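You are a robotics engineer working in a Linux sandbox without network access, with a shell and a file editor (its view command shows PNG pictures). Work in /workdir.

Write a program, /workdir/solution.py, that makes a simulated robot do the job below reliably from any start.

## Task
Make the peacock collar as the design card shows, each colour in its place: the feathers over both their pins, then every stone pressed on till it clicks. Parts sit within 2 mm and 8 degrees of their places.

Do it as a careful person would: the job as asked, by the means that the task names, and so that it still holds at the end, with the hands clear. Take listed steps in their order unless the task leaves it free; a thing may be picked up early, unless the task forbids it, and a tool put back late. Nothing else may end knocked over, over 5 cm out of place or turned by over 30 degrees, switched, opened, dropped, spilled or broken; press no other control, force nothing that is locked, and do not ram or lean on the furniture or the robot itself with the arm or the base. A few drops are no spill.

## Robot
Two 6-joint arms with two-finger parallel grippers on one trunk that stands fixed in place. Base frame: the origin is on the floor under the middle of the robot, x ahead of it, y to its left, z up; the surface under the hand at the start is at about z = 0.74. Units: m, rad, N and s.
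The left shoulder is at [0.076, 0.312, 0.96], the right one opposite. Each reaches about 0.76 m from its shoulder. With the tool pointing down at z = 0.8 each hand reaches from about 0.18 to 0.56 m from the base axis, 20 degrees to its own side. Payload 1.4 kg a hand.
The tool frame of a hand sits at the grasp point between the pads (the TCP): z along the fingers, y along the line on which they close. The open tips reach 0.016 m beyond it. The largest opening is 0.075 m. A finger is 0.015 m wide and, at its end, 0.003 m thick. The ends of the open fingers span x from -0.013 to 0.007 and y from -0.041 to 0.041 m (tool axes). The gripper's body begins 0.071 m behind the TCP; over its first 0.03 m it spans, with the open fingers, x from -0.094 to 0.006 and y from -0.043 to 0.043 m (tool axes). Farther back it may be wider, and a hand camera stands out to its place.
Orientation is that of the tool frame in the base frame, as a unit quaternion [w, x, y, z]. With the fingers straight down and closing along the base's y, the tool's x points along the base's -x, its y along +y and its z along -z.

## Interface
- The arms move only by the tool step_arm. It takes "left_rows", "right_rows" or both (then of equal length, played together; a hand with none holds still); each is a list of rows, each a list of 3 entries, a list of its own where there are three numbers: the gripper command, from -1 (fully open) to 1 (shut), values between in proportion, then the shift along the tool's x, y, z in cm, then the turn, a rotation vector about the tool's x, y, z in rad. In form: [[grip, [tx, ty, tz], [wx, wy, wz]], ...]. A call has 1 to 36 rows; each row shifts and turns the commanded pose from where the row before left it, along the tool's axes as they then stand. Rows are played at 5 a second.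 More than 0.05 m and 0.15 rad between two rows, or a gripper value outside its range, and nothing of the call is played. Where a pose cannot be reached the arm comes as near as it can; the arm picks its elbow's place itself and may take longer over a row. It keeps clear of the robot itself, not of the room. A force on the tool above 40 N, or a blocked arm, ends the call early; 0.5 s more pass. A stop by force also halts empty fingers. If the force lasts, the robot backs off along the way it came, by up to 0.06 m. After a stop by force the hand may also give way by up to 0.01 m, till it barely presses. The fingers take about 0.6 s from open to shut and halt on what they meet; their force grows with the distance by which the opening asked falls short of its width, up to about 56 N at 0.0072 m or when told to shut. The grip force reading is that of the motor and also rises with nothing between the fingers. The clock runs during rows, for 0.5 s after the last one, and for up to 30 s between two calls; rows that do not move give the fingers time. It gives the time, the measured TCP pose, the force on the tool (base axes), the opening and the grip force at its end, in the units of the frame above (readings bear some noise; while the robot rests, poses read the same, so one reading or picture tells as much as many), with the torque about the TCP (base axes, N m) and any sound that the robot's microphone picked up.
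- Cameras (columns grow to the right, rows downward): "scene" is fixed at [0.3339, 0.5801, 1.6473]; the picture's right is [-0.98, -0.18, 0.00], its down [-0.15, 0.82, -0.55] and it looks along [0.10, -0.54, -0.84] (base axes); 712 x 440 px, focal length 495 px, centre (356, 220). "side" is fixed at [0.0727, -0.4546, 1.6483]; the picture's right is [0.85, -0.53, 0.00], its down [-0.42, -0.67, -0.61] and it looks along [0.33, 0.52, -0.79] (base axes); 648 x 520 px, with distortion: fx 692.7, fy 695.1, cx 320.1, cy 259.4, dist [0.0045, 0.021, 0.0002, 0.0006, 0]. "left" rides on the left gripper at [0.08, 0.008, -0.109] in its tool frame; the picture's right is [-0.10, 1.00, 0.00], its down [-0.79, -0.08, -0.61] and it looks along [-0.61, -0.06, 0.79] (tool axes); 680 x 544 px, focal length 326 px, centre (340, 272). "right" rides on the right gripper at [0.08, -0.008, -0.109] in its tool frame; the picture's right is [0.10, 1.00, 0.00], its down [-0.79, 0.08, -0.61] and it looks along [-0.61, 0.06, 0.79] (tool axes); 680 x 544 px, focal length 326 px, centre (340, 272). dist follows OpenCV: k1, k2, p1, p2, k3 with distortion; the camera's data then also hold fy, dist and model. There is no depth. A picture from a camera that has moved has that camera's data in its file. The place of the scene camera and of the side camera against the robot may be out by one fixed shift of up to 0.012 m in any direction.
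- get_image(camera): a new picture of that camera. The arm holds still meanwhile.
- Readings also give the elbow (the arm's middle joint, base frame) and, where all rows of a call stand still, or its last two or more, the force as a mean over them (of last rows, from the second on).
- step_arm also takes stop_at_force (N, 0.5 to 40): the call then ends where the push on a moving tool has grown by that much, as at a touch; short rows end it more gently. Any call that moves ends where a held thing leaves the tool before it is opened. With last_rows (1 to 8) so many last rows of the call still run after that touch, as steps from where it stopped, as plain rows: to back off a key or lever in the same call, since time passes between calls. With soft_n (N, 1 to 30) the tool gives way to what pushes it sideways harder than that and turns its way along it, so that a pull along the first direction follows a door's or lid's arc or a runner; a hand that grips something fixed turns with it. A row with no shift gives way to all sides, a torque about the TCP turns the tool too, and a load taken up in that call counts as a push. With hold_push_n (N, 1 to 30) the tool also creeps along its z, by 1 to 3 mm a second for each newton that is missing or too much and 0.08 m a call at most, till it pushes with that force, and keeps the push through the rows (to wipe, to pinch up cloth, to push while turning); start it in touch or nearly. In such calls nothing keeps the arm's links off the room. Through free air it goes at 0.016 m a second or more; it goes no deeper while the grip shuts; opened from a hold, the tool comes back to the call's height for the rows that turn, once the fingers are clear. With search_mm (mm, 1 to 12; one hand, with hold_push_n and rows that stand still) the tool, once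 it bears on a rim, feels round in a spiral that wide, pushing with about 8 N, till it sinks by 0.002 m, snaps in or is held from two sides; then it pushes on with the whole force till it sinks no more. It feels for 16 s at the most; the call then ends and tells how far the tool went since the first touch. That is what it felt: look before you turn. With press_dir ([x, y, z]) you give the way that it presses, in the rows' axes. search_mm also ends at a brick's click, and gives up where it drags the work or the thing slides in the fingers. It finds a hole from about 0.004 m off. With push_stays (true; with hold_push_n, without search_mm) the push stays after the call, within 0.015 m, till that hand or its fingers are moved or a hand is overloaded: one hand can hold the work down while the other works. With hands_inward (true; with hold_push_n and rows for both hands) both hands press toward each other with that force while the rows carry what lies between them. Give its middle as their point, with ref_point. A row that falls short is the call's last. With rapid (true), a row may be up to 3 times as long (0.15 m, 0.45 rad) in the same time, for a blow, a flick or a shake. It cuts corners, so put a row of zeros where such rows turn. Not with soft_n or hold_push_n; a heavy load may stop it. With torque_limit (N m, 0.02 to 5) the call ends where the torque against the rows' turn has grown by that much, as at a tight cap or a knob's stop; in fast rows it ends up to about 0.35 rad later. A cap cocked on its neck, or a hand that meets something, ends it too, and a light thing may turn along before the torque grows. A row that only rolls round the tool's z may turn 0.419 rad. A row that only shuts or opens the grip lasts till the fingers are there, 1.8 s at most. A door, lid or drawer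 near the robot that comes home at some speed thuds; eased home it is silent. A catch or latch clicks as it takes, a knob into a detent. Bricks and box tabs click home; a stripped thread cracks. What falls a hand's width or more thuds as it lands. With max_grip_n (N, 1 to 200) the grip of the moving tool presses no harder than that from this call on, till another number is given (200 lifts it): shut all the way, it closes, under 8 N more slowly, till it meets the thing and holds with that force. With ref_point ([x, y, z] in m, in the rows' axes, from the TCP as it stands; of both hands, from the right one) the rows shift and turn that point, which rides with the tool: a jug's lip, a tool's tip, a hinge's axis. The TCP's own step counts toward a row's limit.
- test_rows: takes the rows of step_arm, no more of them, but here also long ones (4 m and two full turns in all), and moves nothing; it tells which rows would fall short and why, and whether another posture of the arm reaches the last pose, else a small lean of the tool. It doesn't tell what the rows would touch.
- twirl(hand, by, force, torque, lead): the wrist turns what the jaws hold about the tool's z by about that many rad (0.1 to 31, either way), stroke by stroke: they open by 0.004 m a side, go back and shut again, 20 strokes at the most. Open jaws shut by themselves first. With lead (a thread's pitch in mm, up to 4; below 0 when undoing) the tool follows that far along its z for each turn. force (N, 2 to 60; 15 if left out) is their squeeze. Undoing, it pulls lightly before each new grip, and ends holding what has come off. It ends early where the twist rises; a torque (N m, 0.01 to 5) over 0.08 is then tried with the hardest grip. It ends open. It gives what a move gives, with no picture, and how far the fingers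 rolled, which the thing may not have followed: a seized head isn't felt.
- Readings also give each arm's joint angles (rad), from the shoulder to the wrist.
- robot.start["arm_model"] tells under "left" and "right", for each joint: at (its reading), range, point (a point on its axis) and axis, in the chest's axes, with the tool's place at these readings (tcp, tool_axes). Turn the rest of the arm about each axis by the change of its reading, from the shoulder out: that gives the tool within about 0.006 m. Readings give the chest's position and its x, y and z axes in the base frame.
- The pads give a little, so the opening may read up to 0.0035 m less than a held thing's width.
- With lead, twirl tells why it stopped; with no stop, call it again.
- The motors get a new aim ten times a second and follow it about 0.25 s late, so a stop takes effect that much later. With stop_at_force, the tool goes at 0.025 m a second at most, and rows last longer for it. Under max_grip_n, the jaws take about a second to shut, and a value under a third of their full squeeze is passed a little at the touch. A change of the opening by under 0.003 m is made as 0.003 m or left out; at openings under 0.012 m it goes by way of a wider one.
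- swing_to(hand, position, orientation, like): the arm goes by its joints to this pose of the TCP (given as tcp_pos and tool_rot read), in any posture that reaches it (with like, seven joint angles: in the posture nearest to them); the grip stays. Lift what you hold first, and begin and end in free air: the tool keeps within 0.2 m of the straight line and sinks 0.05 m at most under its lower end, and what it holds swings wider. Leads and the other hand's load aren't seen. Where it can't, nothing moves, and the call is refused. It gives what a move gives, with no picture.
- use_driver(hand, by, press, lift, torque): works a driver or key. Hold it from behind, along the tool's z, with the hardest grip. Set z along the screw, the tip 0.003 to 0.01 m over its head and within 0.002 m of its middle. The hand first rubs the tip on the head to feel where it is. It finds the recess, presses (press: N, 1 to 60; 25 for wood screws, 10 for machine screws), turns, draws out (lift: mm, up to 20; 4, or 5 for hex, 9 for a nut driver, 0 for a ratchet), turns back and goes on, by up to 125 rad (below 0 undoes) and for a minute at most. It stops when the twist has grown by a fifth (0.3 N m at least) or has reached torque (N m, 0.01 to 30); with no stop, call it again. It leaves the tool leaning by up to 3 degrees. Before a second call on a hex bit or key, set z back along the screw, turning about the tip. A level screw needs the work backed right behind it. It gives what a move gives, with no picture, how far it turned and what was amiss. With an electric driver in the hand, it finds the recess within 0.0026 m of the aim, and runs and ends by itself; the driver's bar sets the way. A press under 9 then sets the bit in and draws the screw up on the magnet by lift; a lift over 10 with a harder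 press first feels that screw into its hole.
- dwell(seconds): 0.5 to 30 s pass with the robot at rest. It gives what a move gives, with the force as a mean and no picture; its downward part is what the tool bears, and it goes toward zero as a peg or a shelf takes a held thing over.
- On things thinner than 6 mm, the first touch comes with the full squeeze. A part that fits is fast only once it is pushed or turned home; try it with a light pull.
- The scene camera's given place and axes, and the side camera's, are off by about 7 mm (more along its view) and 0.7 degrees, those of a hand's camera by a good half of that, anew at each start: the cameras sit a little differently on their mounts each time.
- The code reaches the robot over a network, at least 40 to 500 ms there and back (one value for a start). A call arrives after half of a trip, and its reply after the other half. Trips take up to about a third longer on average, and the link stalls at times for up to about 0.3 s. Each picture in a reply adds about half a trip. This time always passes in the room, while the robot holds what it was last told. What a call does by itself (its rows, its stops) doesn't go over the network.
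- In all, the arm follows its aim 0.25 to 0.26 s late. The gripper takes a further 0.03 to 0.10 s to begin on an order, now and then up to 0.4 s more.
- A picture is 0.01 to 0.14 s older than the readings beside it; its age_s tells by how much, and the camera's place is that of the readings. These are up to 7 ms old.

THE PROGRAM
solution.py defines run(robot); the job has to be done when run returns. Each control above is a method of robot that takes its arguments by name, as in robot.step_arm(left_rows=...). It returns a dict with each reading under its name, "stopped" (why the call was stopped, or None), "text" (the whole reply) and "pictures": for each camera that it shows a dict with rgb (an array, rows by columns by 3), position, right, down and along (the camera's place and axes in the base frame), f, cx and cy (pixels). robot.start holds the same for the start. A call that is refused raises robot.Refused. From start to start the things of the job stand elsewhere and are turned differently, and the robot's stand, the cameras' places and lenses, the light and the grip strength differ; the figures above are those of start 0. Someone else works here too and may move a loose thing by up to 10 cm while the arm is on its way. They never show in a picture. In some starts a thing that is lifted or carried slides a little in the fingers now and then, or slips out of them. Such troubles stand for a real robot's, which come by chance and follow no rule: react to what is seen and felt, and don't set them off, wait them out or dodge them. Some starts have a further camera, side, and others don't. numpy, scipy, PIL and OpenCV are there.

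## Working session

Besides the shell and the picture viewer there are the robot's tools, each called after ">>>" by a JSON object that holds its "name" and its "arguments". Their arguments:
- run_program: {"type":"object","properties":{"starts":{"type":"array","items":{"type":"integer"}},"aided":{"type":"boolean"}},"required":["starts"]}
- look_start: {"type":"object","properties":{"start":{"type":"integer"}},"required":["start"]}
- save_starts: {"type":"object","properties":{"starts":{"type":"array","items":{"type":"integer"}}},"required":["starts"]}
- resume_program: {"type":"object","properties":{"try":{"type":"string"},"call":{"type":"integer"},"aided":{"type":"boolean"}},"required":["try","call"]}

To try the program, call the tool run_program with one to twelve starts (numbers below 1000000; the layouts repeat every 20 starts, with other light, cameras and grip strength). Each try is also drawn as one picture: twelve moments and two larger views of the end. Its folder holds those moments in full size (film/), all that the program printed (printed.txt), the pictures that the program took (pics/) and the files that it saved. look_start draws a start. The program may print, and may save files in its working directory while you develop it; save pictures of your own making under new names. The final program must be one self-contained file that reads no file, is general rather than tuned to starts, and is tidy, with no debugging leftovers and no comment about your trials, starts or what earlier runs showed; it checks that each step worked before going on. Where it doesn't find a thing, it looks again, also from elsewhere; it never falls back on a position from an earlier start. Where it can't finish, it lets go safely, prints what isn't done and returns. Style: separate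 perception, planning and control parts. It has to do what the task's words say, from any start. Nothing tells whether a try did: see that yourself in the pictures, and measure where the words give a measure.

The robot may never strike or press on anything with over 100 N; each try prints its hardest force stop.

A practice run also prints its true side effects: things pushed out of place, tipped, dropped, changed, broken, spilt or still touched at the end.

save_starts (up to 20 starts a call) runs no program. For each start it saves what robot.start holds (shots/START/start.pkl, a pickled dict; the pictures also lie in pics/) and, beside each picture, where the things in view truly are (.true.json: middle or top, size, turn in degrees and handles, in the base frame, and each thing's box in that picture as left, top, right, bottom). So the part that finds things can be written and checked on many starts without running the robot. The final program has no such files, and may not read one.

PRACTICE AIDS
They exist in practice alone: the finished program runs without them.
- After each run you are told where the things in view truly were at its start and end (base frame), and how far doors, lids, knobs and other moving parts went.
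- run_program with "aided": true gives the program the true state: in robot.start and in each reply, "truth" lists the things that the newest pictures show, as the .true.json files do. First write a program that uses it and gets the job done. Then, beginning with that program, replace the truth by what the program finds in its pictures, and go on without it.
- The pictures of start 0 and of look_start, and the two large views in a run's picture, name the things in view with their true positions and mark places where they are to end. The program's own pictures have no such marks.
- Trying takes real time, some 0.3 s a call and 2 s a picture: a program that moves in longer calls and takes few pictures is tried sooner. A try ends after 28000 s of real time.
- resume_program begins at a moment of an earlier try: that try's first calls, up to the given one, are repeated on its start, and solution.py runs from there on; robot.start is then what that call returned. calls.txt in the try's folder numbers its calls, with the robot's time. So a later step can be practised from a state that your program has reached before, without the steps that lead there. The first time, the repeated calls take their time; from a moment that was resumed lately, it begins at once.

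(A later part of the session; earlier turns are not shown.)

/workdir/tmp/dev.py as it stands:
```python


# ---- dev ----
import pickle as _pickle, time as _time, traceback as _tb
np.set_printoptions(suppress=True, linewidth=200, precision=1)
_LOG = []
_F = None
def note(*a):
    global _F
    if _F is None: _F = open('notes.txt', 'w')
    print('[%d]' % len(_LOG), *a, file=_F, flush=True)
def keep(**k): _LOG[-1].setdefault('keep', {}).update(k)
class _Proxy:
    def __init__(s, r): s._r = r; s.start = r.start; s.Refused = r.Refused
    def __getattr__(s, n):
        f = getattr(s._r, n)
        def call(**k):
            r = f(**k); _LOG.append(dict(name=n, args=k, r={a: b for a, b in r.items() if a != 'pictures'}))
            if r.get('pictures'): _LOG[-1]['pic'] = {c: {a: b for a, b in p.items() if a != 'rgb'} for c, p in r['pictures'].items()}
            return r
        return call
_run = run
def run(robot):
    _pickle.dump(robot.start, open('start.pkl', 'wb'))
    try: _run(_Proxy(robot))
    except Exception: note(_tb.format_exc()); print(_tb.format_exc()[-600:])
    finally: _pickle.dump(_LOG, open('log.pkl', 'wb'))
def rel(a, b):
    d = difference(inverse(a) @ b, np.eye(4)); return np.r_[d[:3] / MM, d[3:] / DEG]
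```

```bash
cd /workdir && ls && ls src tmp | head -100 && wc -l src/*.py solution.py && cat build.sh
```

```text
build.sh
pics
runs
shots
solution.py
src
start0
tmp
src:
a_base.py
b_see.py
c_model.py
d_plan.py
e_control.py
f_job.py

tmp:
a.png
an1.py
an2.py
an3.py
an4.py
an5.py
an6.py
b.png
ba.pkl
ba.py
ba2.pkl
ba2.py
ba3.pkl
ba3.py
ba4.py
ca0.py
cal.py
cam.py
col.pkl
col.py
db
depth.pkl
dev.py
devlib.py
e.py
e41.py
e42.py
ed.py
fe0.py
fe1.py
fi0.py
fi1.py
fi2.py
kin.py
load.py
m0.png
m1.png
m2.png
m3.png
m4.png
mo.py
mont.py
n.sh
obs.pkl
ov.py
pins.py
pins2.py
plot.py
ramp.py
replay.py
replay2.py
show.py
show2.py
src_v1
src_v2
src_v3
src_v4
src_v5
src_v6
st0.py
stat.py
t1.py
t2.py
t20.py
t21.py
t22.py
t23.pkl
t23.py
t24.py
t25.pkl
t25.py
t26.py
t27.py
t28.py
t3.py
t30.py
t31.py
t32.py
t33.py
t34.py
t35.py
t36.py
t37.py
t38.py
t39.py
t40.py
t41.py
t42.py
t43.py
t44.py
t45.py
   137 src/a_base.py
   559 src/b_see.py
   126 src/c_model.py
   176 src/d_plan.py
   233 src/e_control.py
   446 src/f_job.py
  1706 solution.py
  3383 total
#!/bin/bash
# build.sh [final | experiment file]
cd /workdir
if [ "$1" = final ]; then cat src/[a-f]_*.py | grep -v '# dev$' > solution.py
else cat src/[a-f]_*.py $1 tmp/dev.py > solution.py; fi
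python3 -m py_compile solution.py; rm -rf __pycache__
```

```bash
cd /workdir && grep "try [2-9]\|INTERR\|> False\|part gone\|Trace\|no collar" runs/027_start*/notes.txt | head -50; for d in runs/027_start*; do echo $d $(grep -c "HEARD.*snap" $d/notes.txt); done
```

```text
runs/027_start1001/notes.txt:[170]    -> False
runs/027_start1001/notes.txt:[170] == right blue stone on ray 6 try 2 from [ 379.9 -257.   754.5]
runs/027_start48127/notes.txt:[43]   no collar
runs/027_start48127/notes.txt:[47]   no collar
runs/027_start48127/notes.txt:[53]   no collar
runs/027_start48127/notes.txt:[57]   no collar
runs/027_start48127/notes.txt:[61]    -> False
runs/027_start48127/notes.txt:[61] == left purple feather on ray 1 try 2 from [470.4 406.7 754.5]
runs/027_start777772/notes.txt:[41]   no collar
runs/027_start90008/notes.txt:[51] INTERRUPTED stopped in row 4 (left hand): the held thing left the tool; the commanded pose is now the measured one
runs/027_start90008/notes.txt:[57]    -> False
runs/027_start90008/notes.txt:[57] == left green feather on ray 2 try 2 from [450.9 148.5 753.5]
runs/027_start1001 11
runs/027_start10225 11
runs/027_start123459 11
runs/027_start2342 11
runs/027_start250010 11
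runs/027_start33336 11
runs/027_start48127 11
runs/027_start500011 11
runs/027_start5003 11
runs/027_start7714 11
runs/027_start777772 11
runs/027_start90008 11
```

```bash
cd /workdir && cat src/a_base.py src/b_see.py
```

```text
"""Assembles the peacock collar: reads the design card, lays the feathers over their pins
and presses the stones on.

The arms' readings are too rough for pins of 4 mm, so every part is placed by sight: the hand
camera measures the collar and the held part in the same picture, and the arm is corrected
until they line up.

Parts of this file: geometry, perception, planning, control, the job.
"""
import contextlib
import itertools
import re
from dataclasses import dataclass, field, replace

import cv2
import numpy as np
from scipy.linalg import block_diag
from scipy.ndimage import binary_fill_holes, gaussian_filter1d, map_coordinates
from scipy.optimize import linear_sum_assignment
from scipy.spatial.transform import Rotation

MM = 1e-3
DEG = np.pi / 180
HANDS = ("left", "right")


# ======================================================================================
# Geometry: rigid motions as 4x4 matrices, and the shapes of the kit
# ======================================================================================

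def rotation(vector):
    return cv2.Rodrigues(np.array(vector, float))[0]


def rotation_vector(matrix):
    """Axis times angle; stays exact for tiny angles."""
    v = 0.5 * np.array([matrix[2, 1] - matrix[1, 2], matrix[0, 2] - matrix[2, 0],
                        matrix[1, 0] - matrix[0, 1]])
    sine, cosine = np.linalg.norm(v), 0.5 * (np.trace(matrix[:3, :3]) - 1)
    if cosine < 0:
        return cv2.Rodrigues(np.ascontiguousarray(matrix[:3, :3]))[0].ravel()
    return v * (np.arctan2(sine, cosine) / sine if sine > 1e-12 else 1.0)


def pose(position=(0, 0, 0), turn=(0, 0, 0)):
    """A frame from a position and a rotation vector or matrix."""
    frame = np.eye(4)
    frame[:3, :3] = turn if np.ndim(turn) == 2 else rotation(turn)
    frame[:3, 3] = position
    return frame


def level_pose(position, yaw):
    return pose(position, (0, 0, yaw))


def inverse(frame):
    return pose(-frame[:3, :3].T @ frame[:3, 3], frame[:3, :3].T)


def apply(frame, points):
    return np.asarray(points) @ frame[:3, :3].T + frame[:3, 3]


def shifted(frame, by):
    return pose(frame[:3, 3] + by, frame[:3, :3])


def difference(target, frame):
    """Shift and turn from frame to target, in the axes in which both are given."""
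    return np.r_[target[:3, 3] - frame[:3, 3], rotation_vector(target[:3, :3] @ frame[:3, :3].T)]


def distance_from(frame, other):
    """How far apart two frames are, seen from above."""
    return np.linalg.norm(frame[:2, 3] - other[:2, 3])


def yaw_of(frame):
    return np.arctan2(frame[1, 0], frame[0, 0])


def tilt_of(frame):
    return np.arccos(np.clip(frame[2, 2], -1, 1))


def wrap(angle):
    return (angle + np.pi) % (2 * np.pi) - np.pi


def unit(vectors):
    return vectors / np.maximum(np.linalg.norm(vectors, axis=-1, keepdims=True), 1e-12)


def spokes(angles):
    """Level unit vectors at these angles."""
    angles = np.asarray(angles, float)
    return np.stack([np.cos(angles), np.sin(angles), np.zeros_like(angles)], -1)


def nearest_rotation(matrix):
    u, _, vt = np.linalg.svd(matrix)
    return u @ vt


UP = np.array([0.0, 0.0, 1.0])

# Heights in the base frame.
REST_Z, COLLAR_Z = 0.7548, 0.7586

# Collar: origin in the middle of the band on its top face, x toward its opening.
BAND_INNER, BAND_OUTER, RAY_END = 60 * MM, 73 * MM, 116.9 * MM
FORM_RADIUS = 58.5 * MM  # the flat form that the band lies round; its top is level with the band's
STUD_RADIUS, BAND_STUD_RADIUS = 108 * MM, 66.5 * MM
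STUD_HEIGHT, BAND_STUD_HEIGHT = 11 * MM, 5 * MM
RAY_ANGLES = np.pi + np.array([-90, -68, -46, -24, 0, 24, 46, 68, 90]) * DEG
BAND_STUD_ANGLES = np.pi + np.array([-122, 122]) * DEG

# Feather: origin under the hole in its eye, x toward the hole in its narrow end.
FEATHER_HEIGHT, HOLE_SPACING, HOLE_RADIUS = 6 * MM, 34 * MM, 2.4 * MM
EYE_OVALS = {  # middle (x) and half axes of the gold oval on the small and the large feather
    False: np.array([-0.42, 12.44, 9.97]) * MM, True: np.array([-0.55, 12.33, 9.80]) * MM}
FEATHER_EDGES = {  # (x, half width) along the small and the large feather
    False: np.array([(41.5, 0), (40.5, 3.2), (38, 5.4), (34, 6.4), (12.4, 11.2), (3, 13.0),
                     (-2.6, 13.4), (-8.9, 11.8), (-14, 8.2), (-23.5, 0)]) * MM,
    True: np.array([(41.5, 0), (40.5, 3.2), (38, 5.4), (34, 6.6), (11.5, 14.5), (4, 16.4),
                    (-2.5, 17.0), (-13.5, 15.0), (-21, 11.2), (-36.5, 0)]) * MM}
FEATHER_WAIST = -2.5 * MM  # where it is widest

# Stone: origin in the middle of its underside.
STONE_RADIUS, GEM_RADIUS = 8 * MM, 7.17 * MM
BEZEL_FOOT, BEZEL_HEIGHT, STONE_HEIGHT = 0.5 * MM, 6.95 * MM, 11.1 * MM

# Gripper: a finger's far edge as (x, z) and its thickness as (thickness, z), in the tool frame.
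FULL_OPENING, FINGER_FRONT, FINGER_END = 75 * MM, 7 * MM, 16 * MM
FINGER_EDGE = np.array([(-3.9, 16), (-15.2, 4), (-24.4, -10), (-34.2, -25), (-56, -58)]) * MM
FINGER_BACK = np.array([(2.6, 16), (4.6, 5), (6.2, -5), (8.9, -15), (15.3, -30), (26, -58)]) * MM


# ======================================================================================
# Perception
# ======================================================================================

COLOURS = {  # from hue, to hue, least saturation
    "orange": (4, 31, 0.69), "green": (70, 138, 0.25), "teal": (138, 205, 0.25),
    "blue": (205, 256, 0.25), "purple": (256, 320, 0.22)}
FELT_GREY, PAPER_WHITE = (1.07, 1, 0.95), (1.04, 1, 0.95)
# Mixes of red, green and blue that are higher on a thing than on what surrounds it.
CHANNELS = {"gold": (1, 0, -0.7), "bezel": (1, 0, -1), "red": (0.8, 0.2, 0),
            "dark": (-0.3, -0.5, -0.2), "orange": (1, -1.3, 0), "green": (-0.8, 1, -0.2),
            "teal": (-1, 0.6, 0.4), "blue": (-0.6, -0.4, 1), "purple": (0.3, -1, 0.7)}


class Picture:
    """A camera picture with its lens; poses named `seen` are in this camera's frame."""

    def __init__(self, shot, gains=(1, 1, 1)):
        self.rgb = shot["rgb"].astype(np.float32) * np.float32(gains)
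        self.focal = shot["f"]
        self.centre = np.array([shot["cx"], shot["cy"]]) - 0.5
        axes = nearest_rotation(np.array([shot["right"], shot["down"], shot["along"]]).T)
        self.camera = pose(shot["position"], axes)
        self.hidden = np.zeros(self.rgb.shape[:2], np.uint8)
        self.glare = cv2.dilate(np.uint8(shot["rgb"].max(-1) > 245), np.ones((5, 5), np.uint8))
        self._channels = {}

    def project(self, points):
        points = np.asarray(points)
        return points[..., :2] / np.maximum(points[..., 2:], 1e-3) * self.focal + self.centre

    def project_world(self, points):
        return self.project(apply(inverse(self.camera), points))

    def rays(self, pixels):
        flat = (np.asarray(pixels, float) - self.centre) / self.focal
        return np.concatenate([flat, np.ones(flat.shape[:-1] + (1,))], -1)

    def channel(self, name):
        if name not in self._channels:
            self._channels[name] = self.rgb @ np.float32(CHANNELS[name])
        return self._channels[name]

    def covered(self, polygons, margin=2):
        """The mask of hidden pixels with these outlines added."""
        mask = self.hidden.copy()
        for polygon in polygons:
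            corners = [np.clip(polygon, -5000, 5000).round().astype(np.int32)]
            cv2.fillPoly(mask, corners, 1)
            cv2.polylines(mask, corners, True, 1, 2 * margin + 1)
        return mask

    def shows(self, pixels, mask=None, border=5):
        mask = self.hidden if mask is None else mask
        height, width = mask.shape
        u, v = np.moveaxis(np.clip(pixels, -1, 5000).round().astype(int), -1, 0)
        inside = (u >= border) & (u < width - border) & (v >= border) & (v < height - border)
        return inside & (mask[np.clip(v, 0, height - 1), np.clip(u, 0, width - 1)] == 0)

    def colour_at(self, pixels, mask=None):
        """The median colour of those of these pixels that are in sight."""
        pixels = pixels[self.shows(pixels, mask)].round().astype(int)
        return np.median(self.rgb[pixels[:, 1], pixels[:, 0]], 0) if len(pixels) > 2 else None

    def board_colour(self, collar):
        """The colour of the grey felt inside the collar's band."""
        spots = np.concatenate([spokes(np.arange(12) * np.pi / 6) * r * MM for r in (12, 24, 36)])
        return self.colour_at(self.project(apply(collar, spots)))

    def top_view(self, middle, half_size, height, step):
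        """The level plane at this height as seen from above: colours, validity, points."""
        x, y = (np.arange(-h, h, step) + m for m, h in zip(middle, half_size))
        points = np.stack(np.broadcast_arrays(x[None], y[:, None], height), -1)
        pixels = self.project_world(points).astype(np.float32)
        colours = cv2.remap(self.rgb, pixels[..., 0], pixels[..., 1], cv2.INTER_LINEAR)
        return colours, self.shows(pixels, border=1), points


def hue_and_saturation(rgb):
    hsv = cv2.cvtColor(np.float32(rgb).reshape(-1, 1, 3), cv2.COLOR_RGB2HSV).reshape(np.shape(rgb))
    return hsv[..., 0], hsv[..., 1]


def colour_masks(rgb, chroma=10, strictness=1.0):
    """For each colour of the kit, where the picture has it."""
    hue, saturation = hue_and_saturation(rgb)
    lit = np.ptp(rgb, axis=-1) > chroma
    return {name: lit & (hue >= low) & (hue < high) & (saturation > strictness * least)
            for name, (low, high, least) in COLOURS.items()}


def colour_name(rgb, strictness=1.0):
    masks = {} if rgb is None else colour_masks(rgb[None], 3, strictness)
    return next((name for name, mask in masks.items() if mask[0]), None)


def balance(colour, true_colour):
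    """Gains for red, green and blue that take a colour cast out."""
    gains = np.divide(true_colour, np.maximum(colour, 1))
    return gains / gains.mean()


# ---- fitting a known shape to the edges in a picture -----------------------------------

# How far an edge is sought in each round of a fit, in pixels.
NARROW_REACHES = (5, 4, 3, 2, 1.5)
REACHES = (9, 7) + NARROW_REACHES
WIDE_REACHES = (16, 13, 11) + REACHES


@dataclass
class Marks:
    """Points on a thing's contour, with the directions across and along it."""
    points: np.ndarray
    outward: np.ndarray
    along: np.ndarray
    channel: str
    line: bool = False      # a thin bright line rather than an edge
    either_way: bool = False  # what lies beyond the edge may be brighter too
    sigma: float = 0.3      # pixels
    contrast: float = 1.5
    mask: np.ndarray = None  # what hides these marks, if it is more than the gripper


@dataclass
class Fit:
    seen: np.ndarray
    share: float            # of the marks in sight, those that lie on an edge
    count: int
    information: np.ndarray


def find_edges(picture, seen, marks, reach):
    """Searches across each mark; gives the found pixels, the normals, which are in sight and
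    which were found."""
    pixels = picture.project(apply(seen, marks.points))
    along = unit(picture.project(apply(seen, marks.points + 1e-4 * marks.along)) - pixels)
    outward = picture.project(apply(seen, marks.points + 1e-4 * marks.outward)) - pixels
    normals = along[:, ::-1] * (1, -1)
    normals *= np.where((normals * outward).sum(1) < 0, -1, 1)[:, None]
    steps = np.arange(-reach - 2.5, reach + 2.6, 0.25)
    samples = (pixels[:, None, None] + steps[:, None, None] * normals[:, None, None]
               + np.array([-0.8, 0, 0.8])[:, None] * along[:, None, None])
    profile = map_coordinates(picture.channel(marks.channel), [samples[..., 1], samples[..., 0]],
                              order=1, mode="nearest").mean(2)
    if marks.line:
        response = gaussian_filter1d(profile, 3, axis=1) - gaussian_filter1d(profile, 6, axis=1)
    else:
        response = -4 * gaussian_filter1d(profile, 2.5, axis=1, order=1)
    response, steps = (abs(response) if marks.either_way else response)[:, 10:-10], steps[10:-10]
    peaks = np.zeros_like(response)
    peaks[:, 1:-1] = response[:, 1:-1] * (
        (response[:, 1:-1] >= response[:, :-2]) & (response[:, 1:-1] > response[:, 2:]))
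    best = np.clip((peaks * (1 - 0.5 * (steps / reach) ** 2)).argmax(1), 1, len(steps) - 2)
    rows = np.arange(len(best))
    before, top, after = (response[rows, best + k] for k in (-1, 0, 1))
    offset = steps[best] + 0.125 * (before - after) / np.minimum(before - 2 * top + after, -1e-6)
    found = pixels + np.clip(offset, -reach, reach)[:, None] * normals
    in_sight = picture.shows(pixels, marks.mask)
    return (found, normals, in_sight,
            in_sight & picture.shows(found, marks.mask) & (peaks[rows, best] > marks.contrast))


def pixel_slopes(picture, points):
    """How the pixels of these points (camera frame) move with the points."""
    slopes = np.zeros((len(points), 2, 3))
    slopes[:, 0, 0] = slopes[:, 1, 1] = 1
    slopes[:, :, 2] = -points[:, :2] / points[:, 2:]
    return slopes * (picture.focal / points[:, 2])[:, None, None]


def fit_shape(picture, guess, shape, spread, reaches):
    """Fits a pose to the picture. `shape(eye)` gives the marks seen from a point in the thing's
    frame; `spread` is how far the pose may lie from the guess (shift and turn, own axes)."""
    seen = guess
    stiffness = np.diag(1 / np.square(spread))
    for reach in reaches:
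        groups = shape(inverse(seen)[:3, 3])
        found, normals, in_sight, good = (np.concatenate(part) for part in zip(
            *(find_edges(picture, seen, marks, reach) for marks in groups)))
        points = np.concatenate([marks.points for marks in groups])[good]
        sigma = np.concatenate([np.full(len(marks.points), marks.sigma) for marks in groups])[good]
        found, normals = found[good], normals[good]
        sigma = sigma + 0.6 * ~picture.shows(found, picture.glare)  # glare spills over edges
        for _ in range(4):
            in_camera = apply(seen, points)
            misses = ((found - picture.project(in_camera)) * normals).sum(1)
            pull = np.einsum("ni,nij->nj", normals, pixel_slopes(picture, in_camera)) @ seen[:3, :3]
            slopes = np.hstack([pull, np.cross(points, pull)])
            weights = 1 / (np.maximum(1.5 * sigma, reach / 4) ** 2 + misses ** 2)
            information = slopes.T @ (weights[:, None] * slopes)
            step = np.linalg.solve(
                information + stiffness, slopes.T @ (weights * misses)
                + stiffness @ difference(inverse(seen) @ guess, np.eye(4)))
            seen = seen @ pose(step[:3], step[3:])
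    close = abs(misses) < 0.5 + sigma
    return Fit(seen, close.sum() / max(in_sight.sum(), 1), int(close.sum()), information)


def ring_marks(radius, height, angles, channel, inward=False, middle=(0, 0, 0), **more):
    out = spokes(angles)
    return Marks(out * radius + height * UP + middle, -out if inward else out, np.cross(UP, out),
                 channel, **more)


# ---- the fingers -----------------------------------------------------------------------

def finger_edges(width, side):
< truncated lines 348-414 >
...   return cv2.convexHull(np.float32(picture.project(apply(seen, body_points(kind)))))[:, 0]


def feather_marks(kind):
    angles = np.arange(8, 353, 6) * DEG
    middle, along, across = EYE_OVALS[kind.large]
    oval = spokes(angles) * (along, across, 0) + (middle, 0, FEATHER_HEIGHT)
    out = unit(spokes(angles) * (across, along, 0))
    x = np.r_[np.arange(14, 30.5, 1), 38, 39, 40] * MM
    quill = np.c_[x, 0 * x, 0 * x + FEATHER_HEIGHT]
    hole = np.r_[np.arange(25, 160, 22), np.arange(-25, -160, -22)] * DEG
    return [Marks(oval, out, np.cross(UP, out), "red", line=True, sigma=0.2),
            Marks(quill, 0 * quill + (0, 1, 0), 0 * quill + (1, 0, 0), "red", line=True, sigma=0.2),
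            ring_marks(HOLE_RADIUS, FEATHER_HEIGHT, hole, "dark", middle=(HOLE_SPACING, 0, 0),
                       sigma=0.4)]


def stone_marks(colour, eye):
    facing = np.arctan2(eye[1], eye[0])
    across = spokes(facing + np.pi / 2)
    gem = np.array([GEM_RADIUS, GEM_RADIUS, STONE_HEIGHT - BEZEL_HEIGHT])
    sight = unit((eye - BEZEL_HEIGHT * UP) / gem)
    away = np.cross(across, sight)
    away *= np.sign(away[2])
    angles = np.linspace(-80, 80, 17)[:, None] * DEG
    horizon = np.cos(angles) * away + np.sin(angles) * across
    near_side = facing + np.linspace(-82, 82, 21) * DEG
    groups = [ring_marks(GEM_RADIUS, BEZEL_HEIGHT, near_side, colour, contrast=1),
              Marks(horizon * gem + BEZEL_HEIGHT * UP, unit(horizon / gem),
                    unit(np.cross(sight, horizon) * gem), colour, contrast=1, sigma=0.45)]
    if np.hypot(eye[0], eye[1]) > 0.5 * eye[2]:  # from nearly above, its foot does not show
        groups.append(ring_marks(STONE_RADIUS, BEZEL_FOOT, near_side, "bezel", contrast=1,
                                 either_way=True))
    return groups


def has_colours(picture, kind, seen, mask=None):
    """Whether a part's face has its colour at this pose, and a stone its gold bezel."""
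    def colour(points):
        return picture.colour_at(picture.project(apply(seen, points)), mask)

    ring = spokes(np.arange(12) * np.pi / 6) * MM
    if kind.is_feather:
        shaft = [(x * MM, y * MM, 0) for x in (16, 19, 22, 25, 28) for y in (-3.5, 3.5)]
        face = np.r_[5.5 * ring, 7 * ring, shaft] + FEATHER_HEIGHT * UP
        return colour_name(colour(face)) == kind.colour
    x, y, _ = inverse(seen)[:3, 3]
    wall = spokes(np.arctan2(y, x) + np.linspace(-50, 50, 7) * DEG) * STONE_RADIUS
    bezel = colour(np.concatenate([wall + height * MM * UP for height in (2.5, 4, 5.5)]))
    gem = colour(np.r_[2.5 * ring, 4.5 * ring] + (STONE_HEIGHT - MM) * UP)
    return colour_name(gem) == kind.colour and (
        bezel is None or 12 < hue_and_saturation(bezel)[0] < 75)


def fit_part(picture, kind, guess, spread, reaches=REACHES, mask=None):
    """Fits a part's shape near a guess; None if it is not there."""
    def shape(eye):
        groups = feather_marks(kind) if kind.is_feather else stone_marks(kind.colour, eye)
        return [replace(marks, mask=mask) for marks in groups]

    if not kind.is_feather:
        spread = np.r_[spread[:5], 1e-5]  # round, so its turn is left alone
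    fit = fit_shape(picture, guess, shape, spread, reaches)
    least_share, least_count = (0.75, 35) if kind.is_feather else (0.55, 16)
    return fit if fit.share > least_share and fit.count >= least_count else None


def lying_spread(height, tilt=0.7 * DEG):
    return np.array([10 * MM, 10 * MM, height, tilt, tilt, 20 * DEG])


def fit_lying(picture, kind, guess, height=4 * MM):
    """Fits a part that lies near this world pose: as guessed, or else leaning on something."""
    guess = inverse(picture.camera) @ guess
    fit = fit_part(picture, kind, guess, lying_spread(height))
    if fit is None or fit.share < (0.93 if kind.is_feather else 0.72):
        leaning = fit_part(picture, kind, guess, lying_spread(8 * MM, 12 * DEG), WIDE_REACHES)
        if leaning and leaning.share > max(0.82, fit.share + 0.04 if fit else 0):
            return leaning
    return fit if fit and fit.share > 0.72 else None


def guess_parts(picture, middle, half_size):
    """Coloured patches that have the size of a part, as (kind, world pose) guesses."""
    step = 0.75 * MM
    colours, valid, points = picture.top_view(middle, half_size, REST_Z + FEATHER_HEIGHT, step)
    for colour, mask in colour_masks(cv2.GaussianBlur(colours, (0, 0), 0.8)).items():
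        mask = np.uint8(mask & valid)
        if colour == "orange":
            mask = cv2.morphologyEx(mask, cv2.MORPH_OPEN, np.ones((5, 5), np.uint8))
        mask = cv2.morphologyEx(mask, cv2.MORPH_CLOSE, np.ones((5, 5), np.uint8))
        count, labels, stats, _ = cv2.connectedComponentsWithStats(mask)
        for label in range(1, count):
            area = stats[label, cv2.CC_STAT_AREA] * (step / MM) ** 2
            if not 50 < area < 3200:
                continue
            patch = points[labels == label]
            centre = patch.mean(0)
            if area < 420:
                sight = centre - picture.camera[:3, 3]
                foot = centre + sight * (2.5 * MM / sight[2]) - 8.5 * MM * UP
                yield Kind("stone", colour), level_pose(foot, 0)
            elif area > 600:
                axis = np.linalg.eigh(np.cov(patch[:, :2].T))[1][:, 1]
                large = bool(area > 1500 and np.ptp(patch[:, :2] @ axis) > 73 * MM)
                for sign in (1, -1):
                    direction = np.r_[sign * axis, 0]
                    eye = centre - (1.5 if large else 6) * MM * direction - FEATHER_HEIGHT * UP
                    yield (Kind("feather", colour, large),
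                           level_pose(eye, np.arctan2(direction[1], direction[0])))


def find_parts(picture, middle, half_size):
    """The parts that lie in this part of the table, as (kind, fit), the clearest first."""
    found = [(kind, fit) for kind, guess in guess_parts(picture, middle, half_size)
             if (fit := fit_lying(picture, kind, guess)) and has_colours(picture, kind, fit.seen)
             and tilt_of(picture.camera @ fit.seen) < 45 * DEG]
    parts = []
    for kind, fit in sorted(found, key=lambda part: -part[1].share):
        if all(np.linalg.norm(fit.seen[:3, 3] - other.seen[:3, 3]) > 16 * MM for _, other in parts):
            parts.append((kind, fit))
    return parts


def fit_held(picture, kind, guess):
    """Fits a part between the fingers, where it may have slid or swung about their line. In
    their shadow a stone's size is too unclear to tell how deep it sits."""
    if kind.is_feather:
        spreads = [(2, 1, 0.6, 2, 1.5, 3), (5, 1, 4, 2, 10, 3)]
    else:
        spreads = [(2, 0.2, 0.3, 0.3, 1, 0), (5, 0.2, 0.3, 0.3, 3, 0)]
    steady, slid = (fit_part(picture, kind, guess, np.repeat((MM, DEG), 3) * spread, reaches)
                    for spread, reaches in zip(spreads, (NARROW_REACHES, WIDE_REACHES)))
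    note("  held", *[f and (float(round(f.share, 2)), f.count, rel(guess, f.seen)) for f in (steady, slid)])  # dev
    if steady and slid:
        return slid if slid.share > steady.share + (-0.02 if kind.is_feather else 0.1) else steady
    return steady or slid


def at_height(camera, where, height):
    """This pose moved along the camera's line of sight to a known height."""
    sight = where[:3, 3] - camera[:3, 3]
    return shifted(where, sight * (height - where[2, 3]) / sight[2])


# ---- the collar ------------------------------------------------------------------------

def ray_half_width(radius):
    return 4.92 * MM + (radius - 80 * MM) * 0.0543


def collar_marks(eye):
    inner = np.arange(33, 328, 3) * DEG
    inner = inner[(spokes(inner) @ eye) > BAND_INNER - 0.1 * eye[2]]  # not behind the neck form
    gaps = (RAY_ANGLES[1:] + RAY_ANGLES[:-1])[:, None] / 2 + np.linspace(-5, 5, 5) * DEG
    outer = np.r_[gaps.ravel(), np.arange(33, 84, 3) * DEG, np.arange(-33, -84, -3) * DEG]
    points, outward = [], []
    for out in spokes(RAY_ANGLES):
        across = np.cross(UP, out)
        for radius, side in itertools.product(np.arange(77, 113, 2.5) * MM, (-1, 1)):
            points.append(radius * out + side * ray_half_width(radius) * across)
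            outward.append(side * across - 0.0543 * out)
        points += [RAY_END * out + k * MM * across for k in (-1, 0, 1)]
        outward += [out] * 3
    return [ring_marks(BAND_INNER, 0, inner, "gold", inward=True),
            ring_marks(BAND_OUTER, 0, outer, "gold"),
            Marks(np.array(points), np.array(outward), np.cross(UP, outward), "gold")]


def fit_collar(picture, guess, seated, rough=False):
    """Fits the collar with the parts that sit on it, given as (kind, pose on the collar). The
    feathers' lines are sharpest in red, but only their gold tells them from the barbs."""
    def fit_from(start, shift, turn, reaches, channel):
        outlines = [(kind, outline(picture, kind, start @ place)) for kind, place in seated]
        under_parts = picture.covered([line for _, line in outlines], margin=3)
        under_stones = picture.covered([line for kind, line in outlines if not kind.is_feather])
        feathers = [
            Marks(apply(place, marks.points[::2]), marks.outward[::2] @ place[:3, :3].T,
                  marks.along[::2] @ place[:3, :3].T, channel, line=True, sigma=0.8,
                  mask=under_stones)
            for kind, place in seated if kind.is_feather for marks in feather_marks(kind)[:2]]

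        def shape(eye):
            return feathers + [replace(marks, mask=under_parts) for marks in collar_marks(eye)]

        return fit_shape(picture, start, shape, np.repeat((shift, turn), 3), reaches)

    if rough:
        guess = fit_from(guess, 20 * MM, 2 * DEG, (20, 16, 12, 10, 8, 6), "gold").seen
    guess = fit_from(guess, 5 * MM, DEG, (12, 9, 6, 4), "gold").seen
    fit = fit_from(guess, 5 * MM, DEG, (3, 2, 2), "red")
    return fit if fit.share > 0.78 and fit.count > 60 else None


def collar_pattern(step, yaw, seated):
    """A top view of the collar: positive on it, negative beside it, summing to nothing."""
    axis = np.arange(-75, 76) * step
    x, y = np.meshgrid(axis, axis)
    radius, angle = np.hypot(x, y), np.arctan2(y, x) - yaw
    beside = abs(wrap(angle[..., None] - RAY_ANGLES)).min(-1) * radius
    on = (radius > BAND_INNER) & (radius < BAND_OUTER) & (abs(wrap(angle)) > 15 * DEG)
    on = np.uint8(on | (radius > BAND_INNER) & (radius < RAY_END) & (beside < ray_half_width(radius)))
    for kind, place in seated:
        corners = apply(pose(turn=(0, 0, yaw)) @ place, body_points(kind))[:, :2] / step + 75
        cv2.fillConvexPoly(on, cv2.convexHull(np.int32(corners.round())), 1)
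    near = cv2.dilate(on, np.ones((7, 7), np.uint8)) - on
    return np.float32(on / on.sum() - near / near.sum())


def search_collar(picture, middle, half_size, seated):
    """Looks for the collar anywhere in this part of the table; gives a fit or None."""
    step = 2 * MM
    colours, valid, points = picture.top_view(middle, np.add(half_size, 75 * step), COLLAR_Z, step)
    vivid = np.maximum(colours @ np.float32(CHANNELS["gold"]), np.ptp(colours, axis=-1))
    vivid = np.float32(np.where(valid, np.clip(vivid, 0, 100), 50))
    scores, guesses = [], []
    for yaw in np.arange(-42, 43, 3) * DEG:
        _, score, _, (u, v) = cv2.minMaxLoc(
            cv2.matchTemplate(vivid, collar_pattern(step, yaw, seated), cv2.TM_CCORR))
        scores.append(score)
        guesses.append(level_pose(points[v + 75, u + 75], yaw))
    fits = [fit_collar(picture, inverse(picture.camera) @ guess, seated, rough=True)
            for k, guess in enumerate(guesses) if scores[k] >= max(8, *scores[max(k - 2, 0):k + 3])]
    fits = [fit for fit in fits if fit and fit.share > 0.85 and fit.count > 150]
    return max(fits, key=lambda fit: fit.count, default=None)


# ---- the design card -------------------------------------------------------------------

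def printed_patches(picture):
    """The feathers and stones of the card's drawing, as pixels, the largest first."""
    def cleaned(mask, how):
        return cv2.morphologyEx(np.uint8(mask), how, np.ones((5, 5), np.uint8))

    brightness = picture.rgb.min(-1)
    white = np.percentile(brightness[picture.hidden == 0], 97)
    picture.rgb *= balance(np.median(picture.rgb[brightness > 0.9 * white], 0), PAPER_WHITE)
    hue, saturation = hue_and_saturation(picture.rgb)
    masks = colour_masks(picture.rgb, 0.15 * white)
    yellow = (hue > 32) & (hue < 65) & (saturation > 0.25) & (picture.rgb[..., 0] > 0.6 * white)
    coloured = np.any(list(masks.values()), 0)
    _, labels = cv2.connectedComponents(cleaned(coloured | yellow, cv2.MORPH_CLOSE))
    votes = np.bincount(labels[coloured & ~masks["orange"]], minlength=2)  # wood is orange too
    drawing = binary_fill_holes(labels == 1 + votes[1:].argmax())
    band = cv2.dilate(cleaned(yellow, cv2.MORPH_OPEN), None) > 0
    count, labels = cv2.connectedComponents(cleaned(drawing & ~band, cv2.MORPH_OPEN))
    patches = [np.argwhere(labels == k)[:, ::-1] for k in range(1, count)
               if coloured[labels == k].mean() > 0.3]
    return sorted(patches, key=len, reverse=True)


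def read_design(picture):
    """The kinds that the card shows on the rays (feathers, then stones) and on the band, each in
    the order of the collar's angles; None if the drawing is not clear in this picture."""
    patches = printed_patches(picture)[:len(RAY_ANGLES) + len(BAND_STUD_ANGLES)]
    if len(patches) < 11 or not all(picture.shows(patch, border=2).all() for patch in patches):
        return None
    middles = np.array([patch.mean(0) for patch in patches])
    turn = np.arctan2(*(middles - middles.mean(0))[:, ::-1].T)
    opening = np.arctan2(*(middles[9:].mean(0) - middles.mean(0))[::-1])
    order = np.argsort((opening - turn) % (2 * np.pi))
    band = spokes(BAND_STUD_ANGLES) * BAND_STUD_RADIUS
    layout = np.r_[band[:1], spokes(RAY_ANGLES) * (STUD_RADIUS - 5 * MM), band[1:]]
    to_picture, _ = cv2.findHomography(layout[:, :2].copy(), middles[order])

    def pixels(points):
        return cv2.perspectiveTransform(points[None, :, :2].copy(), to_picture)[0]

    if to_picture is None or np.linalg.norm(pixels(layout) - middles[order], axis=1).max() > 8:
        return None

    def colour(point):
        return colour_name(picture.colour_at(pixels(spot + point)), strictness=0.8)

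    spot = spokes(np.arange(8) * np.pi / 4) * 2.5 * MM
    sizes = [len(patches[k]) / cv2.contourArea(np.float32(pixels(spot + middle)))
             for k, middle in zip(order[1:-1], layout[1:-1])]
    design = [Kind("feather", colour(88 * MM * out), large=bool(size > 1.22 * np.median(sizes)))
              for out, size in zip(spokes(RAY_ANGLES), sizes)]
    note("card sizes", np.array(sizes) / np.median(sizes) * 100)  # dev
    design += [Kind("stone", colour(stud))
               for stud in np.r_[spokes(RAY_ANGLES) * STUD_RADIUS, band]]
    return design if all(kind.colour for kind in design) else None
```

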